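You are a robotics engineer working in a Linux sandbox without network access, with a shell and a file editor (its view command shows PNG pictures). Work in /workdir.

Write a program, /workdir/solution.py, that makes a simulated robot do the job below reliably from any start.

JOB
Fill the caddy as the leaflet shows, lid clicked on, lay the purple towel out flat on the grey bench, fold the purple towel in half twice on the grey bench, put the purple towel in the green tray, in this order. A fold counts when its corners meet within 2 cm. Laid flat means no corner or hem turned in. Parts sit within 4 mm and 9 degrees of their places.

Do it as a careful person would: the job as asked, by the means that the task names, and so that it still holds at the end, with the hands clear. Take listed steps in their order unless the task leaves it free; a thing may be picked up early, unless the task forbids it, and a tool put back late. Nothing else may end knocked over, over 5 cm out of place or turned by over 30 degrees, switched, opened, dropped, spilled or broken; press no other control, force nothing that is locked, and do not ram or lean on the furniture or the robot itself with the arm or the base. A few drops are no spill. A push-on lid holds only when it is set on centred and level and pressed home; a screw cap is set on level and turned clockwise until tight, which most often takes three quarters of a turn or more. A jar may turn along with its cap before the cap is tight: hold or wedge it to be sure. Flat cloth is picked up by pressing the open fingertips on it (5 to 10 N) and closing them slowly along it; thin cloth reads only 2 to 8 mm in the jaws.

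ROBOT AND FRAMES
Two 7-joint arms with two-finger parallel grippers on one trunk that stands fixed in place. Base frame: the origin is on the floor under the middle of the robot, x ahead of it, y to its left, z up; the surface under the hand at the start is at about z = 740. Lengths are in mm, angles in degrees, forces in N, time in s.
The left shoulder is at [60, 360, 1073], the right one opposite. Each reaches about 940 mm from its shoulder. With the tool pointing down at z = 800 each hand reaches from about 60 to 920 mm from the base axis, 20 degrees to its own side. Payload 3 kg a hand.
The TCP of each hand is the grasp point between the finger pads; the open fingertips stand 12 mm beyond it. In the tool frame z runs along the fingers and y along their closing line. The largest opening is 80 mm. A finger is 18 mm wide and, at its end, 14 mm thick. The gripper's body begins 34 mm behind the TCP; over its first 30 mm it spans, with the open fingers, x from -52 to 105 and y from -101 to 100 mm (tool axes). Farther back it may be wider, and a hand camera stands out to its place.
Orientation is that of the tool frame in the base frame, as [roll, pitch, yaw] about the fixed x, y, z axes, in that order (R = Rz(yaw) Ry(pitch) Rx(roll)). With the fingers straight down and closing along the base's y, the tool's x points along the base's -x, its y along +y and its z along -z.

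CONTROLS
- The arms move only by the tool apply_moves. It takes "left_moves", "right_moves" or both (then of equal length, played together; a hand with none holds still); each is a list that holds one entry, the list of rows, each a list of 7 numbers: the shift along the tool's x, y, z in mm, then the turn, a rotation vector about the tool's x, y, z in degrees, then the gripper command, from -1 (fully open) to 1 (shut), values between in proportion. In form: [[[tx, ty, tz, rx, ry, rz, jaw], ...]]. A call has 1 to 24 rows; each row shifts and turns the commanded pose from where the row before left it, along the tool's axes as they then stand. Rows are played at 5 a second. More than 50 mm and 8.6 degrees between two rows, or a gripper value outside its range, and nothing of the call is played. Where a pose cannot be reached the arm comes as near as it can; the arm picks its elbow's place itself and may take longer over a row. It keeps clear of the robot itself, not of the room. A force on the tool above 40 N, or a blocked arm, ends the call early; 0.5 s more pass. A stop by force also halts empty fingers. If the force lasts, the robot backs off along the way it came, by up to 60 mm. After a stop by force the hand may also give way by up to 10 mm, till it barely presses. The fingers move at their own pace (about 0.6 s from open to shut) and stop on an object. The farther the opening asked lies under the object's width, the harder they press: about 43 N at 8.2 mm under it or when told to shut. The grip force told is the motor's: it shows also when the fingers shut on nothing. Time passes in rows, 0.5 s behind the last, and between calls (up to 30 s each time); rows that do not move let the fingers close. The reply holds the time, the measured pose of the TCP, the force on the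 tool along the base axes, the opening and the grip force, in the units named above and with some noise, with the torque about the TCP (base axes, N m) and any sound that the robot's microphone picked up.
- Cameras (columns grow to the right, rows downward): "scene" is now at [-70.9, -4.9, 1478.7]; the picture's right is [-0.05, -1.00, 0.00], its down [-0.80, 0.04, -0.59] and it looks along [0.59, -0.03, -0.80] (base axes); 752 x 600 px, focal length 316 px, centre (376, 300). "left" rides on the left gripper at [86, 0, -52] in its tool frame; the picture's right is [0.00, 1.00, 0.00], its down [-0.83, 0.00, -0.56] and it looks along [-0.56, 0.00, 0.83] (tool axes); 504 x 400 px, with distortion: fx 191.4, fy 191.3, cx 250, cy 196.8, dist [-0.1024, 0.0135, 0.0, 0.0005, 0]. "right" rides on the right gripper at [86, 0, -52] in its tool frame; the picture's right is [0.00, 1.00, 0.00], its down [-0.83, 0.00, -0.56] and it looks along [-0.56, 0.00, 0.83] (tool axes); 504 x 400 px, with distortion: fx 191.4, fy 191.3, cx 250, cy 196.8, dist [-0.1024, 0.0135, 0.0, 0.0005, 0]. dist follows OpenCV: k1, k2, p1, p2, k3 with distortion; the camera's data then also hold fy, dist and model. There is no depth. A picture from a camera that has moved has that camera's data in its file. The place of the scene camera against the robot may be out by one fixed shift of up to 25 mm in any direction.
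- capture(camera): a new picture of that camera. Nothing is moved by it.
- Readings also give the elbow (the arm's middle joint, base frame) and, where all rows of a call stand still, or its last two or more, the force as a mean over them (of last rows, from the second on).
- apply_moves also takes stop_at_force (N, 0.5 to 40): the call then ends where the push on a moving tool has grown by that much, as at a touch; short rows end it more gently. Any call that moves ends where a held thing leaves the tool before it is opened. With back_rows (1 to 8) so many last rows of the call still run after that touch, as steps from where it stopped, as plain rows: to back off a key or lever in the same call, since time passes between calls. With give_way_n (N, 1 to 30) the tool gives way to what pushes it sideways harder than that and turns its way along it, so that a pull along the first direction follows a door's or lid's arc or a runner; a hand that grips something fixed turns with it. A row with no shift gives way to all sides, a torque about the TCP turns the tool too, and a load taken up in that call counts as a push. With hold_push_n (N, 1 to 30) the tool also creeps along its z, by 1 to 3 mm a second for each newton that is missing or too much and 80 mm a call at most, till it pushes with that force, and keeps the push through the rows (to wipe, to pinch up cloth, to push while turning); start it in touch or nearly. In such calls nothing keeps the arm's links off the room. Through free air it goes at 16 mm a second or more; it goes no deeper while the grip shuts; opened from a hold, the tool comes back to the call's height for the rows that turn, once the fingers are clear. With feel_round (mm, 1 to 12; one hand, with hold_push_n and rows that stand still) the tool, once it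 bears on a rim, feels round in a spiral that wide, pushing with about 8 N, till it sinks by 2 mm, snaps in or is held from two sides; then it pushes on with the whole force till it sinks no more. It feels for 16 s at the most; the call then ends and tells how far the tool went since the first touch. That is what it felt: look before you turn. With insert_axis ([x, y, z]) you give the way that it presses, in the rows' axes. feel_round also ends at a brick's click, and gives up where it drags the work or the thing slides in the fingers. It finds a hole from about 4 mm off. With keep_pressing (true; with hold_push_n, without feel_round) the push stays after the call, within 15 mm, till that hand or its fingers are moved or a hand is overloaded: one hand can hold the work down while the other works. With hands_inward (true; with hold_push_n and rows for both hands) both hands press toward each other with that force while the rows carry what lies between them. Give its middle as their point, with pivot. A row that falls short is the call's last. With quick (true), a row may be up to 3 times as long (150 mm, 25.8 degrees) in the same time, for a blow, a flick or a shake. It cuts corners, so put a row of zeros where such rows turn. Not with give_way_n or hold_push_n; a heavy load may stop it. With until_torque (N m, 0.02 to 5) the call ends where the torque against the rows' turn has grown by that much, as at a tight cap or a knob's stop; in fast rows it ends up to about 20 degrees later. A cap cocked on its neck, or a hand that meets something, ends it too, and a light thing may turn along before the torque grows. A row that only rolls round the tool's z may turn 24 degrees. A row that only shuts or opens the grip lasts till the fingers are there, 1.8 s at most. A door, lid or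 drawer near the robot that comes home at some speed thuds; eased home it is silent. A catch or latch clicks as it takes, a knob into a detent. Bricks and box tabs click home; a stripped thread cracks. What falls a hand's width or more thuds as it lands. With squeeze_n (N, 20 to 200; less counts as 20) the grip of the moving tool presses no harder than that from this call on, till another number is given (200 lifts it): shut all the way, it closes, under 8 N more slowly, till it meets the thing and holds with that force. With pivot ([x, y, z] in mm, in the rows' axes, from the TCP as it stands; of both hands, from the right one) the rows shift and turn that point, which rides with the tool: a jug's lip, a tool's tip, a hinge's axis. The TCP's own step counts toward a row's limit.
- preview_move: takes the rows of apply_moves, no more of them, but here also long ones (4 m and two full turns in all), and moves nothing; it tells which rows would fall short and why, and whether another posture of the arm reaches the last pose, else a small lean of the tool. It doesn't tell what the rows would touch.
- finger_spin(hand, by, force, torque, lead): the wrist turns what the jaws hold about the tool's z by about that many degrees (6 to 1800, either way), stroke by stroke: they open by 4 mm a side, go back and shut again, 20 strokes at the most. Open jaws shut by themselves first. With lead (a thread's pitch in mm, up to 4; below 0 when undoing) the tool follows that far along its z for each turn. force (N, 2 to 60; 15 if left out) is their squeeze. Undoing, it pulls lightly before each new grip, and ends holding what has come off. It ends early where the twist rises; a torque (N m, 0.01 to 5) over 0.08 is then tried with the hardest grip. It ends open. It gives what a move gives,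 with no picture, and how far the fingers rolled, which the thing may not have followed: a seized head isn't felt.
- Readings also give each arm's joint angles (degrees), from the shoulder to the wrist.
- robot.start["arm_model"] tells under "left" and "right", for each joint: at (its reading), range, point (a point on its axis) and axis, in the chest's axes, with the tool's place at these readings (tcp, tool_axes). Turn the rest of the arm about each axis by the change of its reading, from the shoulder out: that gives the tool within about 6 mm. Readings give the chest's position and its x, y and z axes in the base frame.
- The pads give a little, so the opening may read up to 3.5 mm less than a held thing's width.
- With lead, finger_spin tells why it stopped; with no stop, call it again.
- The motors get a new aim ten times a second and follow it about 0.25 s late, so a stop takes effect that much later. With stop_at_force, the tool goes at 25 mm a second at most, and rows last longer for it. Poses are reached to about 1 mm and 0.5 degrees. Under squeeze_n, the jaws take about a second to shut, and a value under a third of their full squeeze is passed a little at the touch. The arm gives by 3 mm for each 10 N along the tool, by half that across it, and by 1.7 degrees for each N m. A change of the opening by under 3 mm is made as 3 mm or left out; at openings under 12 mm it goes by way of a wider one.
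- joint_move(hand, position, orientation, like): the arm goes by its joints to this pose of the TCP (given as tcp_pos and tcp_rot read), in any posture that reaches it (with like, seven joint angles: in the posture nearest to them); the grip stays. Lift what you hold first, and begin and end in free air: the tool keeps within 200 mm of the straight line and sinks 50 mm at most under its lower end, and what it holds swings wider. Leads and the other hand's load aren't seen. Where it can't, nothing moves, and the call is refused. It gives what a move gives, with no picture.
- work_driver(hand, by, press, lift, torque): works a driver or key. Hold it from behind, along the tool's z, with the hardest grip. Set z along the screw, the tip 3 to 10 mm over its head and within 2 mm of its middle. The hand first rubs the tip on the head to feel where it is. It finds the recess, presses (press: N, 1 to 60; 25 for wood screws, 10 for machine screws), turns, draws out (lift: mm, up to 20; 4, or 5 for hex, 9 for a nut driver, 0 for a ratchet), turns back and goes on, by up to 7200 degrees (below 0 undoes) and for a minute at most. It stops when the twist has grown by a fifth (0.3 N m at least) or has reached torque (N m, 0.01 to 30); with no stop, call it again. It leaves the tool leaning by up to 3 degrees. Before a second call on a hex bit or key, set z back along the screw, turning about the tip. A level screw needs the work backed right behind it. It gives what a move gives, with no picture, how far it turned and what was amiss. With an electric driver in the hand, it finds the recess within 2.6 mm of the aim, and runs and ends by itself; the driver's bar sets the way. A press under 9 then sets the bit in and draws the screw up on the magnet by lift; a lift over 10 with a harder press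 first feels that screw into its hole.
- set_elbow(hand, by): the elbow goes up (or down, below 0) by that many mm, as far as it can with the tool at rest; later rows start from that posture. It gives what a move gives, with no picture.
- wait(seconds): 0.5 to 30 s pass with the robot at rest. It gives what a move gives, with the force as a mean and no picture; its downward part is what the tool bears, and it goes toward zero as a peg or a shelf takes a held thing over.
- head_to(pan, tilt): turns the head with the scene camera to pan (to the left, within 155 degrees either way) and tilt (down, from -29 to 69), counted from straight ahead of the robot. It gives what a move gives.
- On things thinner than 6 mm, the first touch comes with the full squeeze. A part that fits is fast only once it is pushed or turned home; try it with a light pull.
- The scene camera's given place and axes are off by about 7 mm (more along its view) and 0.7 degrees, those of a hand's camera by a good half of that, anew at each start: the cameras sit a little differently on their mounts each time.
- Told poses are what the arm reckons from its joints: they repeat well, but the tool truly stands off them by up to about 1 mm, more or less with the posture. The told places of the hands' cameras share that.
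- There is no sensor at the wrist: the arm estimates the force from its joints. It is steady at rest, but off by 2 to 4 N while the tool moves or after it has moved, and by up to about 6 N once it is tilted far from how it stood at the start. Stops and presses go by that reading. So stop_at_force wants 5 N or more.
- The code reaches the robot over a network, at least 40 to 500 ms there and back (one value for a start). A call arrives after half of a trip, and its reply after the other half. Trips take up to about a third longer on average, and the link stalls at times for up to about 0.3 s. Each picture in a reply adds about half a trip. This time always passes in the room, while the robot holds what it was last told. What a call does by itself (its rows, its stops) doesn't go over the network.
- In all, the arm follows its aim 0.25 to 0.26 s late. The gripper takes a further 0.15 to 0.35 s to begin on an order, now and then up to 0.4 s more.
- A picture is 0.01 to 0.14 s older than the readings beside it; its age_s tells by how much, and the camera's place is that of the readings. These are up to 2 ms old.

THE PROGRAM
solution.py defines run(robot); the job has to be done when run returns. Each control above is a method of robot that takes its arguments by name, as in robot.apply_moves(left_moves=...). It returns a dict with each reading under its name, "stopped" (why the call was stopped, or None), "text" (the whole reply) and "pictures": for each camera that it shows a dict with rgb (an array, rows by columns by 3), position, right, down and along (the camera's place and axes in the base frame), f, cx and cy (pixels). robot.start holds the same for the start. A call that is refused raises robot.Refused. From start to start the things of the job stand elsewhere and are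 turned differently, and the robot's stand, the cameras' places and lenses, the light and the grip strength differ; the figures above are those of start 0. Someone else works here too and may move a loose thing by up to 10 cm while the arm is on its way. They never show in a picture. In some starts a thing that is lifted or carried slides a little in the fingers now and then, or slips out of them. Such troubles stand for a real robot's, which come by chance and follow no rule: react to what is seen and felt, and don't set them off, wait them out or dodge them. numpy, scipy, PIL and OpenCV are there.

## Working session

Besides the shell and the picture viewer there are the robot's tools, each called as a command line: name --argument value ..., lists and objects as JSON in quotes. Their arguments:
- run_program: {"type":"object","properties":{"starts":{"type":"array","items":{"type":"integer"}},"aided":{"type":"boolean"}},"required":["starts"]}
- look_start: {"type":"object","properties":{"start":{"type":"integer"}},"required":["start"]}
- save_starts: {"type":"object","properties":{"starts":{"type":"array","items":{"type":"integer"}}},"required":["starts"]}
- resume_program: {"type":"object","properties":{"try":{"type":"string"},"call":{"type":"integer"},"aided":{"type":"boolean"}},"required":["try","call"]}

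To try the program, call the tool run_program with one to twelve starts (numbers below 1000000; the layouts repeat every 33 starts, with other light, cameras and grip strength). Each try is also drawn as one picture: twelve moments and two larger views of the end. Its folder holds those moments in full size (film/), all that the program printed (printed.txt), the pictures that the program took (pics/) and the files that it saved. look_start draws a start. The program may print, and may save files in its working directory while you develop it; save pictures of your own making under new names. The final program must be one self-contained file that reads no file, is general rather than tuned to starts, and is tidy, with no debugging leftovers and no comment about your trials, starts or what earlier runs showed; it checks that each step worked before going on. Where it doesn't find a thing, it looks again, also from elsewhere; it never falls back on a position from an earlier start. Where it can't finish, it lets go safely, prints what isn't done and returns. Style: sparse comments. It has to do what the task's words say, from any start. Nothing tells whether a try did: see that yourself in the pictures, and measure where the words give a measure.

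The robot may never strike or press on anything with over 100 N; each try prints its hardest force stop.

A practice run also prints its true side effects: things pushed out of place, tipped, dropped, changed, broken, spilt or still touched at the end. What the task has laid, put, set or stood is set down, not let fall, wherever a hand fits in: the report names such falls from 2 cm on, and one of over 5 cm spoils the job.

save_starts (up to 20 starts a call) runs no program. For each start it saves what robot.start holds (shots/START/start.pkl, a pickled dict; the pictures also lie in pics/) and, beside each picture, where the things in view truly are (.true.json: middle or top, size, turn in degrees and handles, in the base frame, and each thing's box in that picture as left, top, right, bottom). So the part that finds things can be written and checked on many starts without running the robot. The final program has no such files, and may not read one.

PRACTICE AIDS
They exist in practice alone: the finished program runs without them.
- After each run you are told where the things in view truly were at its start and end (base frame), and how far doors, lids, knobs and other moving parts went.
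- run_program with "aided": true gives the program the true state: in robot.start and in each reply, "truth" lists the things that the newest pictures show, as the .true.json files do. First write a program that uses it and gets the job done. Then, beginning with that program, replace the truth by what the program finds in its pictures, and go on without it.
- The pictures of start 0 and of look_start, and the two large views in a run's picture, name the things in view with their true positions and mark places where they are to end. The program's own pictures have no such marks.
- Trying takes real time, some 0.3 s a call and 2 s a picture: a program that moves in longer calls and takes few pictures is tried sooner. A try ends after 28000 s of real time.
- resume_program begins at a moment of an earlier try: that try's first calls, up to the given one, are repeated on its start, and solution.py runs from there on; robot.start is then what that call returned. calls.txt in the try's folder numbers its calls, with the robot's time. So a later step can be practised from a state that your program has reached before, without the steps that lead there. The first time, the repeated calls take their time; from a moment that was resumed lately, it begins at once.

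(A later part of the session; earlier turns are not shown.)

```bash
cd /workdir && ls -la . src dev runs | head -120 && wc -l src/*.py dev/*.py
```

```text
.:
total 200
drwxr-xr-x  9 agent agent  4096 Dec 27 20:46 .
drwxr-xr-x 22 root  root   4096 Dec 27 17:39 ..
drwx------  3 agent agent  4096 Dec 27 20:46 .config
drwxr-xr-x  2 agent agent  4096 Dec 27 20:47 dev
drwxr-xr-x  2 agent agent  4096 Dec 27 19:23 pics
drwxr-xr-x 47 agent agent  4096 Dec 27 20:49 runs
drwxr-xr-x 35 agent agent  4096 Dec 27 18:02 shots
-rw-r--r--  1 agent agent 68009 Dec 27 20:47 solution.py
drwxr-xr-x  2 agent agent  4096 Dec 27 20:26 src
drwxr-xr-x  3 agent agent  4096 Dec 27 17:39 start0
-rw-r--r--  1 agent agent  1004 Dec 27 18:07 tab.py
-rw-r--r--  1 agent agent 92646 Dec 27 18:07 truth.pkl

dev:
total 200
drwxr-xr-x 2 agent agent 4096 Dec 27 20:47 .
drwxr-xr-x 9 agent agent 4096 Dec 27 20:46 ..
-rw-r--r-- 1 agent agent 5833 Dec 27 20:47 aid.py
-rw-r--r-- 1 agent agent 1605 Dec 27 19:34 c0.py
-rw-r--r-- 1 agent agent 6638 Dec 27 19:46 c1.py
-rw-r--r-- 1 agent agent 3321 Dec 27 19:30 cal1.py
-rw-r--r-- 1 agent agent  693 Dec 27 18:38 cam.py
-rw-r--r-- 1 agent agent 1220 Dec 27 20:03 col.py
-rw-r--r-- 1 agent agent  400 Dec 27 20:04 col2.py
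-rw-r--r-- 1 agent agent 1192 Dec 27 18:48 e1.py
-rw-r--r-- 1 agent agent 3351 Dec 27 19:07 e2.py
-rw-r--r-- 1 agent agent 1455 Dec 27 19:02 e3.py
-rw-r--r-- 1 agent agent 1310 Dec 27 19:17 e4.py
-rw-r--r-- 1 agent agent  542 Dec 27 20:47 f1.py
-rw-r--r-- 1 agent agent  734 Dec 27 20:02 felt.py
-rw-r--r-- 1 agent agent 2808 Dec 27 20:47 hooks.py
-rw-r--r-- 1 agent agent  857 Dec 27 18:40 k1.py
-rw-r--r-- 1 agent agent  781 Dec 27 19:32 k2.py
-rw-r--r-- 1 agent agent  812 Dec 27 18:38 kin.py
-rw-r--r-- 1 agent agent  610 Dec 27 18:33 last.py
-rw-r--r-- 1 agent agent 2850 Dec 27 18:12 lib0.py
-rw-r--r-- 1 agent agent 4637 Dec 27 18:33 lib1.py
-rw-r--r-- 1 agent agent  611 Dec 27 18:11 mont.py
-rw-r--r-- 1 agent agent 1388 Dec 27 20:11 mounts.pkl
-rw-r--r-- 1 agent agent 1684 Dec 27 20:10 off.py
-rw-r--r-- 1 agent agent 1489 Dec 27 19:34 ov1.py
-rw-r--r-- 1 agent agent  646 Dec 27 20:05 ov2.py
-rw-r--r-- 1 agent agent 1987 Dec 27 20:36 p1.py
-rw-r--r-- 1 agent agent 1427 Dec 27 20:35 p2.py
-rw-r--r-- 1 agent agent  535 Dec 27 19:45 sh2.py
-rw-r--r-- 1 agent agent 2493 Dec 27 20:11 shapes.py
-rw-r--r-- 1 agent agent 1125 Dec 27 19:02 show.py
-rw-r--r-- 1 agent agent  875 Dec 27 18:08 t1.py
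-rw-r--r-- 1 agent agent 2090 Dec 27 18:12 t2.py
-rw-r--r-- 1 agent agent 1309 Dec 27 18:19 t3.py
-rw-r--r-- 1 agent agent 1956 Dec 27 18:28 t4.py
-rw-r--r-- 1 agent agent 1855 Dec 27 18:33 t5.py
-rw-r--r-- 1 agent agent 5882 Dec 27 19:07 tw.py
-rw-r--r-- 1 agent agent  965 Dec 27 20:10 v1.py
-rw-r--r-- 1 agent agent  621 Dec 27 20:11 v2.py
-rw-r--r-- 1 agent agent 2945 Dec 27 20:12 v3.py
-rw-r--r-- 1 agent agent 1416 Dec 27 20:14 v4.py
-rw-r--r-- 1 agent agent  418 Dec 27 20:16 v5.py
-rw-r--r-- 1 agent agent  985 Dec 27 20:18 v6.py
-rw-r--r-- 1 agent agent  906 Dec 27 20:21 v7.py
-rw-r--r-- 1 agent agent  715 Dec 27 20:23 v8.py

runs:
total 188
drwxr-xr-x 47 agent agent 4096 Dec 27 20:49 .
drwxr-xr-x  9 agent agent 4096 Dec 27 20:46 ..
drwxr-xr-x  4 agent agent 4096 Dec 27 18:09 003_start1
drwxr-xr-x  4 agent agent 4096 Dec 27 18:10 004_start1
drwxr-xr-x  4 agent agent 4096 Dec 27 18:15 005_start13
drwxr-xr-x  4 agent agent 4096 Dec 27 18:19 006_start13
drwxr-xr-x  4 agent agent 4096 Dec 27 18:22 007_start13
drwxr-xr-x  4 agent agent 4096 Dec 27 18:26 008_start13
drwxr-xr-x  4 agent agent 4096 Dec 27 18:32 009_start13
drwxr-xr-x  4 agent agent 4096 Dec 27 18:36 010_start13
drwxr-xr-x  4 agent agent 4096 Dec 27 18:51 011_start0
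drwxr-xr-x  4 agent agent 4096 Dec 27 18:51 011_start2
drwxr-xr-x  4 agent agent 4096 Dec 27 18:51 011_start3
drwxr-xr-x  4 agent agent 4096 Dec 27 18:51 011_start4
drwxr-xr-x  4 agent agent 4096 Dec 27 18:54 012_start112
drwxr-xr-x  4 agent agent 4096 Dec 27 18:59 012_start145
drwxr-xr-x  4 agent agent 4096 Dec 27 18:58 012_start178
drwxr-xr-x  4 agent agent 4096 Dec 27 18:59 012_start211
drwxr-xr-x  4 agent agent 4096 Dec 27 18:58 012_start244
drwxr-xr-x  4 agent agent 4096 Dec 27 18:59 012_start277
drwxr-xr-x  4 agent agent 4096 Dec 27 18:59 012_start46
drwxr-xr-x  4 agent agent 4096 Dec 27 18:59 012_start79
drwxr-xr-x  4 agent agent 4096 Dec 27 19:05 013_start46
drwxr-xr-x  4 agent agent 4096 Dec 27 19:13 014_start112
drwxr-xr-x  4 agent agent 4096 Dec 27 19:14 014_start145
drwxr-xr-x  4 agent agent 4096 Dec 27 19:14 014_start178
drwxr-xr-x  4 agent agent 4096 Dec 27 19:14 014_start211
drwxr-xr-x  4 agent agent 4096 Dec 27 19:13 014_start244
drwxr-xr-x  4 agent agent 4096 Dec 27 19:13 014_start277
drwxr-xr-x  4 agent agent 4096 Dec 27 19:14 014_start46
drwxr-xr-x  4 agent agent 4096 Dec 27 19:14 014_start79
drwxr-xr-x  4 agent agent 4096 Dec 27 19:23 015_start211
drwxr-xr-x  3 agent agent 4096 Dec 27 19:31 016_start15
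drwxr-xr-x  4 agent agent 4096 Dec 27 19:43 017_start0
drwxr-xr-x  4 agent agent 4096 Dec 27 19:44 017_start12
drwxr-xr-x  4 agent agent 4096 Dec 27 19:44 017_start29
drwxr-xr-x  4 agent agent 4096 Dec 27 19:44 017_start4
drwxr-xr-x  4 agent agent 4096 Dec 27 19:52 018_start1
drwxr-xr-x  4 agent agent 4096 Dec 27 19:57 018_start17
drwxr-xr-x  4 agent agent 4096 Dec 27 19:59 018_start20
drwxr-xr-x  4 agent agent 4096 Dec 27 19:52 018_start27
drwxr-xr-x  4 agent agent 4096 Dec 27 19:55 018_start3
drwxr-xr-x  4 agent agent 4096 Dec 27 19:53 018_start32
drwxr-xr-x  4 agent agent 4096 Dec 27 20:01 018_start6
drwxr-xr-x  4 agent agent 4096 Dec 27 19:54 018_start9
drwxr-xr-x  4 agent agent 4096 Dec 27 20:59 019_start4
drwxr-xr-x  4 agent agent 4096 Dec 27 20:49 019_start9

src:
total 76
drwxr-xr-x 2 agent agent  4096 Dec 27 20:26 .
drwxr-xr-x 9 agent agent  4096 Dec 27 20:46 ..
-rw-r--r-- 1 agent agent  7636 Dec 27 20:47 10_core.py
-rw-r--r-- 1 agent agent  4266 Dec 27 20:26 20_rig.py
   219 src/10_core.py
   104 src/20_rig.py
   200 src/30_view.py
   151 src/40_room.py
    57 src/45_search.py
    75 src/50_parts.py
   406 src/60_filling.py
    45 dev/aid.py
    22 dev/c0.py
    92 dev/c1.py
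    57 dev/cal1.py
    14 dev/cam.py
    17 dev/col.py
     9 dev/col2.py
    24 dev/e1.py
    50 dev/e2.py
    22 dev/e3.py
    25 dev/e4.py
    11 dev/f1.py
    11 dev/felt.py
    44 dev/hooks.py
    11 dev/k1.py
    14 dev/k2.py
    17 dev/kin.py
    12 dev/last.py
    57 dev/lib0.py
    90 dev/lib1.py
    12 dev/mont.py
    25 dev/off.py
    22 dev/ov1.py
     9 dev/ov2.py
    31 dev/p1.py
    19 dev/p2.py
     9 dev/sh2.py
    36 dev/shapes.py
    22 dev/show.py
    23 dev/t1.py
    34 dev/t2.py
    24 dev/t3.py
    33 dev/t4.py
    36 dev/t5.py
   107 dev/tw.py
    18 dev/v1.py
     8 dev/v2.py
    47 dev/v3.py
    24 dev/v4.py
     8 dev/v5.py
    15 dev/v6.py
    14 dev/v7.py
    10 dev/v8.py
  2442 total
```

```bash
cd /workdir && cat src/10_core.py src/20_rig.py src/30_view.py
```

```text
"""Fills the manicure caddy, then spreads, folds and puts away the purple towel. Lengths in mm, angles in degrees."""
import functools
import itertools

import cv2
import numpy as np
from scipy import ndimage
from scipy.spatial import ConvexHull
from scipy.spatial.transform import Rotation

BENCH = 740.0
UP = np.array([0.0, 0.0, 1.0])
TIP = 12.0


class Trouble(Exception):
    """A step cannot be finished."""


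def say(*words):
    print(*words, flush=True)


# ---------------------------------------------------------------- geometry

def vec(*parts):
    return np.concatenate(parts, axis=None).astype(float)


def norm(v):
    return float(np.linalg.norm(v))


def unit(v):
    v = np.asarray(v, float)
    return v / max(norm(v), 1e-9)


def across(v):
    return np.array([-v[1], v[0]])


def heading(v):
    return float(np.degrees(np.arctan2(v[1], v[0])))


def toward(angle):
    return np.array([np.cos(np.radians(angle)), np.sin(np.radians(angle))])


def wrap(angle, period=360.0):
    return (angle + period / 2) % period - period / 2


def turn(rotvec):
    return cv2.Rodrigues(np.radians(np.asarray(rotvec, float)))[0]


def turn_of(R):
    sine = np.array([R[2, 1] - R[1, 2], R[0, 2] - R[2, 0], R[1, 0] - R[0, 1]]) / 2
    cosine = (np.trace(R) - 1) / 2
    if cosine < -0.9:
        return Rotation.from_matrix(R).as_rotvec(degrees=True)
    return np.degrees(np.arctan2(norm(sine), cosine)) * unit(sine)


def yawed(angle):
    return turn([0, 0, angle])


def down(yaw, pitch=0.0, roll=0.0):
    """Tool pointing down with its camera looking towards yaw; pitch lifts the camera's side."""
    return yawed(yaw) @ np.diag([-1.0, 1.0, -1.0]) @ turn([0, pitch, 0]) @ turn([roll, 0, 0])


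class Pose:
    def __init__(self, p, R=None):
        self.p = np.array(p, float)
        self.R = np.eye(3) if R is None else np.array(R, float)

    def __mul__(self, other):
        return Pose(self.p + self.R @ other.p, self.R @ other.R)

    def __call__(self, points):
        return np.asarray(points, float) @ self.R.T + self.p

    def inv(self):
        return Pose(-self.R.T @ self.p, self.R.T)

    def shifted(self, by):
        return Pose(self.p + by, self.R)

    def at_height(self, z):
        return Pose(vec(self.p[:2], z), self.R)

    def nudged(self, step):
        return Pose(self.p + step[:3], turn(step[3:]) @ self.R)

    def offset_to(self, other):
        return vec(other.p - self.p, turn_of(other.R @ self.R.T))

    def steps_to(self, other, n):
        whole = self.offset_to(other)
        return [self.nudged(whole * (i + 1) / n) for i in range(n)]

    def count_to(self, other, mm, degrees):
        whole = self.offset_to(other)
        return int(max(1, np.ceil(norm(whole[:3]) / mm), np.ceil(norm(whole[3:]) / degrees)))

    @property
    def tilt(self):
        return float(np.degrees(np.arccos(np.clip(self.R[2, 2], -1, 1))))


def ring(radius, z, count=32):
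    angles = np.arange(count) * 2 * np.pi / count
    return np.c_[radius * np.cos(angles), radius * np.sin(angles), np.full(count, z)]


def lathe(*profile):
    return np.vstack([ring(radius, z) for z, radius in profile])


def cuboid(half_x, half_y, *levels):
    return np.array([[x, y, z] for z in levels for x, y in ((half_x, half_y), (-half_x, half_y), (-half_x, -half_y), (half_x, -half_y))], float)


def lattice(*spans, step=7.0):
    axes = [np.linspace(low, high, int(np.ceil(abs(high - low) / step)) + 1) for low, high in spans]
    return np.stack(np.meshgrid(*axes), -1).reshape(-1, len(spans))


def hull_order(points):
    return cv2.convexHull(np.ascontiguousarray(points[:, :2], np.float32), returnPoints=False)[:, 0]


# ---------------------------------------------------------------- arms

class Chain:
    """Kinematics of one arm, for choosing postures and foreseeing where its elbow goes."""

    def __init__(self, model, chest):
        self.zero = np.array(model["at"], float)
        self.limits = np.array(model["range"], float)
        self.points = np.array(model["point"], float) + chest
        self.axes = np.array([unit(a) for a in model["axis"]])
        self.tool = Pose(np.array(model["tcp"]) + chest, Rotation.from_matrix(np.array(model["tool_axes"]).T).as_matrix())
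        self.shoulder = self.points[0]
        self.side = np.sign(self.shoulder[1])

    def forward(self, q):
        R, t = np.eye(3), np.zeros(3)
        points, axes = np.empty((7, 3)), np.empty((7, 3))
        for i in range(7):
            points[i], axes[i] = R @ self.points[i] + t, R @ self.axes[i]
            step = turn(axes[i] * (q[i] - self.zero[i]))
            R, t = step @ R, step @ (t - points[i]) + points[i]
        return Pose(t, R) * self.tool, points, axes

    def converge(self, q, goal, inward=None, rounds=2):
        """Smallest joint change to a pose; with inward, the elbow also stands that far in from the arm's plane."""
        q = np.array(q, float)
        side = vec(-self.side * across(unit(goal.p[:2] - self.shoulder[:2])), 0)
        for _ in range(rounds):
            tool, points, axes = self.forward(q)
            error = tool.offset_to(goal)
            jacobian = np.vstack([np.radians(np.cross(axes, tool.p - points).T), axes.T])
            if inward is not None:
                row = np.radians(np.cross(axes, points[3] - points) @ side) * (np.arange(7) < 3)
                jacobian = np.vstack([jacobian, row])
                error = vec(error, inward - (points[3] - self.shoulder) @ side)
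            if norm(error) < 0.05:
                break
            step = jacobian.T @ np.linalg.solve(jacobian @ jacobian.T + 1e-3 * np.eye(len(error)), error)
            q += step * min(1.0, 25 / np.abs(step).max())
        return q, norm(error)

    def posture(self, goal, inward):
        reach = goal.p[:2] - self.shoulder[:2]
        bearing = heading(reach)
        facing = heading(np.cross(goal.R[:, 1], UP))
        lean = np.clip((norm(reach) - 450) / 5, -30, 50)
        swing = np.degrees(np.arcsin(min(inward / 330, 1)))
        sense = np.sign(self.axes[0, 2])
        roll = (-self.side * -1 * (facing - bearing) + 209) % 360 - 209
        first = np.degrees(np.arctan2(swing, lean)) if swing else 0.0
        seeds = [[sense * bearing, lean, 0, 130, 0, 45, roll]]
        if swing:
            fold = wrap(first, 180)
            seeds.insert(0, [sense * bearing + fold, np.hypot(lean, swing) * (1 if abs(first) <= 90 else -1), -fold, 130, 0, 45, roll])
        found = []
        for seed in seeds:
            q, error = self.converge(seed, goal, inward, 14)
            q[6] = (q[6] + 225) % 360 - 225
            if error < 0.5 and self.slack(q) > 0:
                found.append(q)
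        return max(found, key=self.slack) if found else None

    def slack(self, q):
        return float(np.minimum(q - self.limits[:, 0], self.limits[:, 1] - q).min())

    def follow(self, q, poses):
        """The postures passed through on straight moves to these poses; None where that fails."""
        here, passed = self.forward(q)[0], [np.array(q, float)]
        for pose in poses:
            for step in here.steps_to(pose, here.count_to(pose, 40, 15)):
                q, error = self.converge(q, step, rounds=3)
                if error > 3:
                    return None
                passed.append(q)
            here = pose
        return passed

    def outermost(self, q):
        """The least y that the arm's links take up."""
        _, points, axes = self.forward(q)
        elbow = points[3, 1] - 75 * abs(axes[3, 1]) - 60
        wrist = points[4, 1] - 70 * abs(axes[5, 1]) - 55
        return min(elbow, wrist, points[6, 1] - 60)


class Hand:
    def __init__(self, rig, name):
        self.rig, self.name = rig, name
        self.chain = rig.chains[name]
        self.aim = self.pose
        self.opening = 80.0 if self.gap > 78 else self.gap if self.grip < 5 else 0.0
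        self.mount = np.zeros(6)
        self.load = np.empty((0, 3))

    def reading(self, key):
        return np.array(self.rig.state[f"{self.name}_{key}"], float)

    @property
    def pose(self):
        return Pose(self.reading("tcp_pos"), Rotation.from_euler("xyz", self.reading("tcp_rot"), degrees=True).as_matrix())

    @property
    def yaw(self):
        return heading(np.cross(self.aim.R[:, 1], UP))

    @property
    def gap(self):
        return float(self.reading("finger_gap"))

    @property
    def grip(self):
        return float(self.reading("grasp_force"))

    @property
    def force(self):
        return self.reading("wrist_force")

    @property
    def joints(self):
        return self.reading("joint angles")

    def move(self, *stations, **options):
        return self.rig.move({self: stations}, **options)

    def jaws(self, *openings, **options):
        return self.rig.move({self: [(self.aim, opening) for opening in openings]}, **options)

    def settle(self, goal, within=0.6):
        """Works off what friction in the joints leaves of a move."""
        for _ in range(4):
            error = self.pose.offset_to(goal)
            if norm(error[:2]) < within and abs(error[2]) < 2 * within and norm(error[3:]) < within:
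                break
            self.move(self.aim.nudged(0.6 * error))

    def look(self):
        return View(self.rig.call("capture", camera=self.name)["pictures"][self.name], self, self.pose, self.gap)

    def swing(self, goal, like):
        rotation = Rotation.from_matrix(goal.R).as_euler("xyz", degrees=True)
        try:
            reply = self.rig.call("joint_move", hand=self.name, position=goal.p.tolist(), orientation=rotation.tolist(), like=like.tolist())
        except self.rig.robot.Refused:
            return None
        self.aim = self.pose if reply["stopped"] else goal
        return reply


class Rig:
    def __init__(self, robot):
        self.robot, self.state = robot, robot.start
        chest = np.array(self.state["chest position"], float)
        self.chains = {name: Chain(self.state["arm_model"][name], chest) for name in ("left", "right")}
        self.left, self.right = Hand(self, "left"), Hand(self, "right")

    def call(self, control, **arguments):
        reply = getattr(self.robot, control)(**arguments)
        if "left_tcp_pos" in reply:
            self.state = reply
        return reply

    def move(self, ways, mm=45.0, degrees=8.0, **options):
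        """Leads hands through stations in step; a station is a pose, or a pose and an opening."""
        plans = {hand: [(hand.aim, hand.opening)] for hand in ways}
        for stations in zip(*ways.values()):
            goals = [s if isinstance(s, tuple) else (s, plans[hand][-1][1]) for hand, s in zip(ways, stations)]
            count = max(plans[hand][-1][0].count_to(goal[0], mm, degrees) for hand, goal in zip(ways, goals))
            for plan, (pose, opening) in zip(plans.values(), goals):
                plan += zip(plan[-1][0].steps_to(pose, count), np.linspace(plan[-1][1], opening, count + 1)[1:])
        heard = ""
        for first in range(0, len(plan) - 1, 24):
            rows = {}
            for hand, plan in plans.items():
                part = plan[first:first + 25]
                steps = [(before.inv() * after, opening) for (before, _), (after, opening) in zip(part, part[1:])]
                rows[f"{hand.name}_moves"] = [[vec(s.p, turn_of(s.R), np.clip(1 - opening / 40, -1, 1)).round(4).tolist() for s, opening in steps]]
                hand.aim, hand.opening = part[-1]
            reply = self.call("apply_moves", **rows, **options)
            heard += reply["text"]
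            for hand in ways:
                if reply["stopped"]:
                    hand.aim = hand.pose
                elif "hold_push_n" in options:
                    hand.aim = Pose(hand.pose([0, 0, 0.3 * options["hold_push_n"]]), hand.aim.R)
            if reply["stopped"]:
                break
        return dict(reply, text=heard)


# ---------------------------------------------------------------- pictures

COLOURS = {"wood": (36, 0.47), "cream": (22, 0.14), "white": (45, 0.05), "leaf": (122, 0.19), "mint": (142, 0.28), "amber": (38, 0.66),
           "pink": (338, 0.18), "maroon": (5, 0.28), "red": (347, 0.60), "blue": (215, 0.55), "steel": (40, 0.05)}
PALE = ("cream", "white")


class Piece:
    """A convex piece of a thing, or a flat mark on it."""

    def __init__(self, points, colour=None):
        self.points, self.colour = points, colour
        self.solid = np.ptp(points[:, 2]) > 0
        if self.solid:
            self.faces = np.unique(ConvexHull(points).equations.round(3), axis=0)

    def hides(self, pose, eye, points):
        back = pose.inv()
        eye = back(eye)
        rays = back(points) - eye
        lengths = np.linalg.norm(rays, axis=1)
        slope = rays / lengths[:, None] @ self.faces[:, :3].T
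        cuts = -(self.faces[:, :3] @ eye + self.faces[:, 3]) / np.where(slope == 0, 1e-9, slope)
        enter, leave = np.where(slope < 0, cuts, 0).max(1), np.where(slope >= 0, cuts, np.inf).min(1)
        return (enter < leave) & (enter < lengths - 4)


FINGER = [Piece(cuboid(9, 7, -9, 11) + [0, 7, 0]), Piece(np.vstack([cuboid(9, 7, -6) + [0, 10, 0], cuboid(11, 10, -26, -36) + [0, 17, 0]]))]
PALM = Piece(cuboid(21, 130, -35, -70))


class View:
    """One picture of a hand camera. The hand's mount correction is applied to its told place."""

    def __init__(self, picture, hand, tool, gap):
        self.hand, self.tool = hand, tool
        self.told = Pose(picture["position"], Rotation.from_matrix(np.array([picture[k] for k in ("right", "down", "along")]).T).as_matrix())
        self.matrix = np.array([[picture["f"], 0, picture["cx"]], [0, picture.get("fy", picture["f"]), picture["cy"]], [0, 0, 1]], float)
        self.dist = np.array(picture.get("dist", np.zeros(5)), float)
        self.gripper = [(PALM, tool)] + [(piece, tool * Pose([0, side * gap / 2, 0], yawed(90 - 90 * side))) for side in (1, -1) for piece in FINGER]
        rgb = cv2.GaussianBlur(picture["rgb"].astype(np.float32), (0, 0), 0.6)
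        self.rgb = rgb * self.white_balance(rgb)
        self.hue, self.sat, self.val = cv2.split(cv2.cvtColor(cv2.GaussianBlur(self.rgb, (0, 0), 0.7) / 255, cv2.COLOR_RGB2HSV))
        self.maps = {}

    @staticmethod
    def white_balance(rgb):
        """Takes the commonest near-neutral tint for grey."""
        samples = rgb[:260:4, ::4].reshape(-1, 3) + 1
        tints = np.log(samples) - np.log(samples).mean(1, keepdims=True)
        grey = np.zeros(3)
        for spread in (0.25, 0.12, 0.07):
            weights = np.exp(-((tints - grey) ** 2).sum(1) / spread ** 2) * (samples.mean(1) > 25) + 1e-9
            grey = weights @ tints / weights.sum()
        return np.exp(-grey).astype(np.float32)

    def likeness(self, colour):
        if colour not in self.maps:
            hue, sat = COLOURS[colour]
            angle = np.radians(self.hue - hue)
            depth, tint = self.sat * np.cos(angle) - sat, self.sat * np.sin(angle)
            self.maps[colour] = 1 / (1 + ((depth / (0.05 + 0.27 * sat)) ** 2 + (tint / (0.045 + 0.12 * sat)) ** 2) ** 2)
        return self.maps[colour]

    def camera(self, mount=None):
        mount = self.hand.mount if mount is None else mount
        return self.told * Pose(mount[:3], turn(mount[3:]))

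    def rays(self, points, mount=None):
        local = self.camera(mount).inv()(points)
        return np.clip(local[..., :2] / np.maximum(local[..., 2:], 1), -2.5, 2.5)

    def pixels(self, points, mount=None):
        x, y = np.moveaxis(self.rays(points, mount), -1, 0)
        k1, k2, p1, p2, k3 = self.dist
        r = x * x + y * y
        gain = 1 + r * (k1 + r * (k2 + r * k3))
        x, y = x * gain + 2 * p1 * x * y + p2 * (r + 2 * x * x), y * gain + p1 * (r + 2 * y * y) + 2 * p2 * x * y
        return np.stack([x, y], -1) * self.matrix.diagonal()[:2] + self.matrix[:2, 2]

    def on_level(self, pixels, z):
        flat = cv2.undistortPointsIter(np.asarray(pixels, float).reshape(-1, 1, 2), self.matrix, self.dist, None, None, (3, 30, 1e-4))[:, 0]
        camera = self.camera()
        rays = np.c_[flat, np.ones(len(flat))] @ camera.R.T
        return (camera.p + rays * ((z - camera.p[2]) / np.minimum(rays[:, 2:], -0.05)))[:, :2]

    @staticmethod
    def sample(image, pixels):
        return cv2.remap(np.asarray(image, np.float32), np.asarray(pixels, np.float32), None, cv2.INTER_LINEAR, borderMode=cv2.BORDER_REPLICATE)

    def shows(self, points, screens=()):
        """Which points are in the picture, and not behind the gripper or the screens."""
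        pixels, eye = self.pixels(points), self.camera().p
        seen = np.all((pixels > 3) & (pixels < np.array(self.val.shape[::-1]) - 4), axis=-1)
        for piece, pose in [*self.gripper, *screens]:
            seen &= ~piece.hides(pose, eye, points)
        return seen

    def coloured(self, hue, spread, sat=0.25, val=0.08):
        return (np.abs(wrap(self.hue - hue)) < spread) & (self.sat > sat) & (self.val > val)

    def contour(self, piece, pose, screens):
        """Visible points on a piece's outline, with the outward directions in the picture."""
        corners = pose(piece.points)
        corners = corners[hull_order(self.rays(corners))]
        corners = np.vstack([corners, corners[:1]])
        run = vec(0, np.cumsum(np.linalg.norm(np.diff(self.pixels(corners), axis=0), axis=1) + 1e-6))
        count = int(np.clip(run[-1] / 3, 12, 110))
        stations = (np.arange(count) + 0.5) * run[-1] / count
        points, ahead = (np.stack([np.interp(at, run, axis) for axis in corners.T], 1) for at in (stations, stations + 0.2))
        tangent = self.pixels(ahead) - self.pixels(points)
        normals = tangent[:, ::-1] * [1, -1] / (np.linalg.norm(tangent, axis=1, keepdims=True) + 1e-9)
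        margin = 1.2 * normals @ self.camera().R[:, :2].T
        screens = [screen for screen in screens if screen[0] is not piece]
        seen = self.shows(np.vstack([points + margin, points - margin]), screens).reshape(2, -1).all(0)
        return points[seen], normals[seen], count

    def edges(self, piece, points, normals, reach):
        """Along each normal: how far off the likeliest edge of the piece lies, in pixels, and how well it fits."""
        span = np.ceil(np.clip(reach * self.matrix[0, 0] / norm(points.mean(0) - self.camera().p), 1.5, 14))
        steps = np.arange(-span - 2, span + 2.1, 0.5)
        lines = self.pixels(points)[:, None] + normals[:, None] * steps[:, None]
        sideways = normals[:, None, ::-1] * [1, -1]
        profile = np.log(sum(self.sample(self.rgb, lines + k * sideways) for k in (-1, 0, 1)) / 3 + 12)
        change = profile[:, :-8] - profile[:, 8:]
        merit = np.minimum(np.linalg.norm(change, axis=2) / 0.22, 1)
        if piece.colour:
            inside = self.sample(self.likeness(piece.colour), lines)
            merit *= inside[:, :-8] * (change.sum(2) > 0 if piece.colour in PALE else 1 - 0.6 * inside[:, 8:])
        profile = np.exp(profile)
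        slope = np.linalg.norm(profile[:, 2:] - profile[:, :-2], axis=2)
        before, here, after = slope[:, 2:-4], slope[:, 3:-3], slope[:, 4:-2]
        peaks = (here >= before) & (here >= after)
        ranks = peaks * merit * np.sqrt(here) * np.exp(-(steps[4:-4] / span) ** 2)
        best = np.arange(len(points)), ranks.argmax(1)
        shift = 0.25 * (before - after)[best] / np.minimum((before + after - 2 * here)[best], -1e-6)
        return steps[4:-4][best[1]] + np.clip(shift, -0.5, 0.5), merit[best] * peaks[best]


def blobs(mask, least):
    labels, count = ndimage.label(mask)
    sizes = np.bincount(labels.ravel(), minlength=count + 1)
    return [labels == i for i in np.argsort(-sizes) if i and sizes[i] >= least]


def outline(mask):
    contours = cv2.findContours(mask.astype(np.uint8), cv2.RETR_EXTERNAL, cv2.CHAIN_APPROX_NONE)[0]
    return max(contours, key=len)[:, 0].astype(float)


def area(polygon):
    return float(cv2.contourArea(np.asarray(polygon, np.float32)))


def fit(pieces, pose, views, spread, screens=(), anchor=None, reaches=(6, 3, 1.5, 1), calibrate=False):
    """Draws a thing's outlines onto the edges in the views. Returns its pose and the share of the outline that was found.

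    spread is how far it may move along and about the anchor's axes; calibrate corrects the camera's mount too."""
    anchor = anchor or Pose(pose.p)
    hand, local = views[0].hand, anchor.inv() * pose
    spread = vec(spread, [4, 4, 4, 0.4, 0.4, 0.4] if calibrate else [])
    x, score = vec(np.zeros(6), hand.mount if calibrate else []), 0.0

    def placed(x):
        return anchor * Pose(x[:3], turn(x[3:6])) * local

    for reach in reaches:
        pose, seen, merits, whole = placed(x), [], [], 0
        hiding = [*screens, *((piece, pose) for piece in pieces if piece.solid)]
        for view in views:
            found = []
            for piece in pieces:
                points, normals, count = view.contour(piece, pose, hiding)
                whole += count
                if len(points):
                    offsets, merit = view.edges(piece, points, normals, reach)
                    found.append(np.c_[pose.inv()(points), normals, view.pixels(points) + normals * offsets[:, None]])
                    merits.append(merit)
            if found:
                seen.append((view, np.vstack(found)))
        if not seen:
            return pose, 0.0

        def misses(x):
            return np.hstack([((view.pixels(placed(x)(found[:, :3]), x[6:] if calibrate else None) - found[:, 5:]) * found[:, 3:5]).sum(1)
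                              for view, found in seen])

        merit, miss = np.hstack(merits), misses(x)
        slopes = np.stack([(misses(x + 0.01 * e) - miss) / 0.01 for e in np.eye(len(x))], 1)
        step = np.zeros(len(x))
        for tolerance in (reach + 0.5, 0.5 * reach + 0.4, 0.3 * reach + 0.4, 0.2 * reach + 0.4):
            weighted = slopes.T * (merit / (1 + ((miss + slopes @ step) / tolerance) ** 2))
            step = -np.linalg.solve(weighted @ slopes + np.diag(spread ** -2), weighted @ miss + x / spread ** 2)
        x = x + step
        score = float((merit * (np.abs(miss + slopes @ step) < 1.5)).sum() / max(len(merit), 0.3 * whole))
        if calibrate:
            hand.mount = x[6:]
    return placed(x), score
```

```bash
cd /workdir && cat src/40_room.py src/45_search.py src/50_parts.py
```

```text
# ---------------------------------------------------------------- keeping clear

GRIPPER_BODY = np.vstack([lattice((-24, 24), (-102, 102), (-34, -34)), lattice((-31, 31), (-102, 102), (-62, -62)),
                          lattice((-54, -26), (-20, 20), (-44, -44)), lattice((70, 110), (-20, 20), (-43, -43)),
                          lattice((30, 112), (-20, 20), (-68, -68)), lattice((-54, -54), (-20, 20), (-90, -50)), ring(52, -100), ring(60, -150), ring(55, -240)])
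TAME = 40.0


@functools.lru_cache(64)
def gripper_points(opening):
    finger = np.vstack([lattice((-w, w), (0, thick), (z, z), step=5) for z, w, thick in ((TIP, 9, 14), (-8, 11, 17), (-28, 13, 26))])
    finger[:, 1] += opening / 2
    return np.vstack([finger, finger * [1, -1, 1], GRIPPER_BODY])


class Prism:
    """The space under some points."""

    def __init__(self, points):
        self.hull = points[hull_order(points), :2]
        self.top = float(points[:, 2].max())
        self.centre = self.hull.mean(0)
        self.radius = float(np.linalg.norm(self.hull - self.centre, axis=1).max())
        sides = [unit(across(a - b)) for a, b in zip(self.hull, np.roll(self.hull, -1, 0))]
        self.normals = np.array(sides + [toward(angle) for angle in range(0, 360, 45)])
        self.offsets = (self.hull @ self.normals.T).max(0)

    def aside(self, points):
        return (self.normals @ points[:, :2].T - self.offsets[:, None]).max(0)

    def near(self, points, within):
        return points[(np.abs(points[:, 0] - self.centre[0]) < self.radius + within) & (np.abs(points[:, 1] - self.centre[1]) < self.radius + within)]

    def distance(self, points, most=30.0):
        points = self.near(points[points[:, 2] < self.top + most], most)
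        return float(np.maximum(self.aside(points), points[:, 2] - self.top).min(initial=most))


class Room:
    """What is known to stand about, and ways for the hands that keep clear of it."""

    def __init__(self, rig):
        self.rig = rig
        self.wall = -540.0
        self.floors, self.seen = {}, {}
        self.things = {"robot": [Prism(ring(70, 1150) + vec(chain.shoulder[:2], 0)) for chain in rig.chains.values()]}

    def note(self, thing, pose):
        thing.pose = pose
        solids = [piece for piece in thing.pieces if piece.solid]
        self.seen[thing.name] = [(piece, pose) for piece in solids]
        self.things[thing.name] = [Prism(pose(piece.points)) for piece in solids]

    def forget(self, name):
        self.things.pop(name, None)
        self.seen.pop(name, None)

    def screens(self, *but):
        return [screen for name, screens in self.seen.items() if name not in but for screen in screens]

    def level(self, places):
        """The height of what a thing at these places would lie on."""
        return np.max([np.full(len(places), BENCH)] + [(floor.aside(places) < 0) * floor.top for floor in self.floors.values()], axis=0)

    def obstacles(self, but=()):
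        return [prism for name, prisms in self.things.items() if name not in but for prism in prisms]

    def clearance(self, points, but=()):
        if points[:, 2].min() < BENCH + 1 or any(floor.distance(points, 2) < 1 for floor in self.floors.values()):
            return -1.0
        return min([points[:, 1].min() - self.wall - 4] + [prism.distance(points) for prism in self.obstacles(but)])

    def headroom(self, poses, body, margin, but=()):
        """The lowest height at which the tool can pass over these poses; infinite if it would meet the wall."""
        way = poses[:1] + [step for a, b in zip(poses, poses[1:]) for step in a.steps_to(b, a.count_to(b, 12, 6))]
        points = np.vstack([pose.at_height(0)(body) for pose in way])
        if points[:, 1].min() < min(self.wall + 5, poses[0](body)[:, 1].min() - 1 if poses[1:] else np.inf):
            return np.inf
        height = BENCH + margin - points[:, 2].min()
        for prism in self.obstacles(but) + list(self.floors.values()):
            near = prism.near(points, 10)
            height = max(height, prism.top + margin - near[prism.aside(near) < 10, 2].min(initial=np.inf))
        return height

    def twist(self, hand, postures):
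        """How contorted the arm gets in these postures; infinite if it cannot take them or would touch the wall."""
        chain = hand.chain
        if postures is None or any(chain.slack(q) < 1.5 or (chain.side < 0 and chain.outermost(q) < self.wall + 8) for q in postures):
            return np.inf
        return max(max(abs(q[2]), abs(q[4]) - 55) for q in postures)

    def posture_for(self, hand, poses):
        """The least contorted posture from which these poses can be passed, and its twist."""
        best = None, np.inf
        for inward in (0, 60, 120, 220):
            q = hand.chain.posture(poses[0], inward)
            if q is not None and best[1] > abs(q[2]):
                best = min(best, (q, self.twist(hand, hand.chain.follow(q, poses[1:]))), key=lambda one: one[1])
            if best[1] < TAME:
                break
        return best

    def travel(self, hand, goal, then=(), margin=25.0, but=(), mm=45.0):
        """Goes up, over and down to a pose, in a posture from which the poses in then can be reached."""
        chain, start = hand.chain, hand.aim
        body = np.vstack([gripper_points(hand.opening), hand.load])
        for bends in ([], [Pose(start.p, goal.R)], [Pose(goal.p, start.R)]):
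            height = self.headroom([start, *bends, goal], body, margin, but)
            if height < np.inf:
                way = [pose.at_height(max(height, pose.p[2])) for pose in (start, *bends, goal)] + [goal]
                if self.twist(hand, chain.follow(hand.joints, way + list(then))) < TAME:
                    return hand.move(*way, mm=mm)
        for limit, lift in itertools.product((TAME, 180), (0, 45, 100, 160)):
            height = max(self.headroom([pose], body, margin, but) for pose in (start, goal)) + lift
            if height == np.inf:
                break
            risen, over = (pose.at_height(max(height, pose.p[2])) for pose in (start, goal))
            rise, (q, twist) = chain.follow(hand.joints, [risen]), self.posture_for(hand, [over, goal, *then])
            if rise is None or twist > limit:
                continue
            sweep = np.linspace(rise[-1], q, 30)
            if all(self.clearance(chain.forward(p)[0](body), but) > 0.7 * margin for p in sweep) and self.twist(hand, sweep) < np.inf:
                replies = [hand.move(risen, mm=mm), hand.swing(over, q)]
                if replies[1]:
                    replies.append(hand.move(goal, mm=mm))
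                    return next((reply for reply in replies if reply["stopped"]), replies[-1])
                start = hand.aim
        raise Trouble(f"the {hand.name} hand cannot reach {goal.p.round()}")

    def park(self, hand):
        self.travel(hand, Pose([430, hand.chain.side * 340, 1040], down(0)))

    def look_from(self, hand, poses):
        """Takes a picture from the first of these poses that can be reached, or from higher up."""
        body = np.vstack([gripper_points(hand.opening), hand.load])
        for pose in poses:
            height = self.headroom([pose], body, 15)
            if height < np.inf:
                try:
                    self.travel(hand, pose.at_height(max(height, pose.p[2])), margin=15)
                except Trouble:
                    continue
                return hand.look()
        raise Trouble(f"the {hand.name} hand cannot get to a place to look from")


def eye_at(point, R):
    """The tool's pose that brings its camera to this point."""
    return Pose(point - R @ [86, 0, -52], R)


# ---------------------------------------------------------------- finding things

class Thing:
    """Its frame stands in the middle of its foot."""

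    def __init__(self, name, pieces):
        self.name, self.pieces, self.pose = name, pieces, None
        self.points = np.vstack([piece.points for piece in pieces])
        self.height = float(self.points[:, 2].max())
        self.middle = vec(0, 0, self.height / 2)

    def stencils(self, rest, cell):
        """For each coloured piece: its colour, its height, and a stencil that answers to it as seen from above."""
        half = int(np.abs(rest(self.points)[:, :2]).max() / cell) + 6
        covered = np.zeros((2 * half + 1, 2 * half + 1), np.uint8)
        for piece in sorted(self.pieces, key=lambda piece: (-rest(piece.points)[:, 2].max(), piece.solid)):
            points = rest(piece.points)
            whole = cv2.fillConvexPoly(covered * 0, ((points[hull_order(points), :2] / cell + half) * 16).astype(np.int32), 1, cv2.LINE_8, 4)
            inside, around = whole & ~covered, cv2.dilate(whole, np.ones((9, 9))) - cv2.dilate(whole, np.ones((3, 3)))
            covered |= whole
            if piece.colour and inside.sum() > 0.3 * whole.sum():
                yield piece.colour, round(points[:, 2].mean() / 3) * 3, (inside / inside.sum() - 0.8 * around / around.sum()).astype(np.float32)

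    def search(self, views, room, turns, spread, cell=2.5):
        """The likeliest pose of the thing lying or standing in one of these ways, and how well it fits."""
        grid = np.stack(np.meshgrid(np.arange(250, 740, cell), np.arange(-650, 200, cell)), -1)
        floor = room.level(grid.reshape(-1, 2)).reshape(grid.shape[:2])
        maps, rests = {}, [Pose(-vec((R @ self.middle)[:2], (self.points @ R.T)[:, 2].min()), R) for R in turns]

        def evidence(colour, height):
            total, count = 0, 0
            for view in views:
                pixels = view.pixels(np.dstack([grid, floor + height]))
                within = np.all((pixels > 0) & (pixels < [view.val.shape[1], 0.82 * view.val.shape[0]]), axis=-1)
                light = np.clip(view.val / np.percentile(view.val, 80) - 0.5, 0, 1) if colour in PALE else 1
                total, count = total + within * view.sample(view.likeness(colour) * light, pixels), count + within
            return (total / np.maximum(count, 1)).astype(np.float32)

        best, which = np.full(floor.shape, -1.0), np.zeros(floor.shape, int)
        for i, rest in enumerate(rests):
            answer = 0
            for colour, height, stencil in self.stencils(rest, cell):
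                if (colour, height) not in maps:
                    maps[colour, height] = evidence(colour, height)
                answer = answer + cv2.filter2D(maps[colour, height], -1, stencil)
            best, which = np.maximum(best, answer), np.where(answer > best, i, which)
        for _, pose in room.screens(self.name, "caddy", "jar" if self.name == "lid" else ""):
            best[np.linalg.norm(grid - pose.p[:2], axis=-1) < 12] = -1
        found = []
        for _ in range(3):
            at = np.unravel_index(best.argmax(), best.shape)
            pose = rests[which[at]].shifted(vec(grid[at], floor[at]))
            found.append(fit(self.pieces, pose, views, spread, room.screens(self.name), Pose(pose(self.middle))))
            best[np.linalg.norm(grid - grid[at], axis=-1) < 18] = -1
        return max(found, key=lambda one: one[1])


# ---------------------------------------------------------------- the caddy and its parts

CADDY_HEIGHT = 28.0
ANY_WAY = tuple(range(0, 360, 15))
STANDING, LOOSE, IN_SOCKET = (6, 6, 0.3, 0.2, 0.2, 6), (6, 6, 5, 6, 6, 6), (1.5, 1.5, 0.3, 3, 3, 2)


class Part(Thing):
    """Once a part is in place its frame lies like the caddy's, but for one of its turns.

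    grip is the height that the fingertips go down to; a grasp is a yaw, a shift along the part and a width."""

    def __init__(self, name, pieces, pocket, depth, grip, grasps, turns=ANY_WAY, period=None, socket=None):
        super().__init__(name, pieces)
        self.depth, self.grip, self.grasps, self.turns, self.period, self.socket = depth, grip, grasps, turns, period, socket
        self.seat = vec(pocket, CADDY_HEIGHT - depth)
        self.pin = socket is not None

    def upright(self):
        return [yawed(angle) for angle in range(0, self.period or 1, 10)]

    def toppled(self):
        droop = 5.5 if self.name == "brush" else 0
        step = 4 if self.height > 100 else 12
        return [yawed(angle) @ turn([0, 90 - droop, 0]) for angle in range(0, 360, step)]


def all_round(width):
    return [(yaw, 0, width) for yaw in ANY_WAY]


def make_caddy():
    def pocket(x, y, *half):
        return Piece((cuboid(*half, CADDY_HEIGHT) if half[1:] else ring(half[0], CADDY_HEIGHT)) + [x, y, 0])

    return Thing("caddy", [Piece(cuboid(50, 105, 0, CADDY_HEIGHT), "wood"), pocket(-20, 72, 22), pocket(-20, 12, 13.5, 13.5), pocket(-20, -60, 13, 36),
                           pocket(28, 78, 3, 10.5), pocket(28, 30, 4), pocket(28, -16, 5.5), pocket(28, -72, 13)])


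def make_parts():
    """In the leaflet's order."""
    jar = [Piece(lathe((1, 19.5), (3, 20), (27, 20)), "white"), Piece(lathe((27, 18.6), (34.5, 18.6)), "white"), Piece(ring(16.2, 35), "cream")]
    lid = [Piece(lathe((0, 21), (11, 21), (12.3, 20.3)), "leaf"), Piece(ring(16, 12.5), "white")]
    bottle = [Piece(cuboid(12.5, 12.5, 1, 35.5), "amber"), Piece(lathe((40, 8), (66, 7.5)), "white")]
    stick = [Piece(lathe((0, 1.2), (8, 2.5), (105, 2.5), (110, 1)), "wood")]
    file = [Piece(np.vstack([cuboid(2, 9, 0, 106), cuboid(1.5, 5.5, 110.5)]), "red")]
    brush = [Piece(lathe((1, 10.8), (42, 11)), "maroon"), Piece(lathe((42, 11), (63, 17), (73, 15.4)), "pink")]
    pen = [Piece(lathe((0, 2.8), (35, 4), (85, 3.9)), "blue"), Piece(lathe((85, 3.3), (100, 1.3)), "steel"), Piece(lathe((100, 0.7), (111, 0.7)), "steel")]
    block_grasps = [(yaw, shift, 24) for yaw in (90, 270) for shift in (0, -18, 18)] + [(0, 0, 70), (180, 0, 70)]
    return [
        Part("jar", jar, (-20, 72), 12, 15, all_round(40)),
        Part("lid", lid, (-20, 72), -17, 2, all_round(42)),
        Part("block", [Piece(cuboid(11.8, 34.8, 0.3, 24), "mint")], (-20, -60), 12, 14, block_grasps, (0, 180), 180),
        Part("bottle", bottle, (-20, 12), 12, 46, all_round(15), (0,), 90),
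        Part("stick", stick, (28, 30), 24, 72, all_round(5), socket=0),
        Part("file", file, (28, 78), 24, 72, [(0, 0, 18), (180, 0, 18)], (0, 180), 180, socket=38),
        Part("brush", brush, (28, -72), 12, 54, all_round(33)),
        Part("pen", pen, (28, -16), 24, 70, all_round(8), socket=-39),
    ]


class Grasp:
    def __init__(self, part, yaw, shift, width, pitch, higher):
        sag = TIP * abs(np.cos(np.radians(pitch))) + 9 * abs(np.sin(np.radians(pitch)))
        self.tool = Pose([0, shift, part.grip + higher + sag], down(yaw, pitch))
        self.width, self.opening = width, min(80.0, width + 11)
        self.cost = 0.15 * abs(pitch) + 0.1 * abs(shift) + 0.2 * higher + 4 * (width > 60)
        self.shut = width - (9 if width > 60 else 6) if part.name == "block" else 0.0

    def holds(self, hand):
        if self.shut:
            return hand.grip > 2.5
        return max(2.0, self.width - 5) < hand.gap < self.width + 2
```

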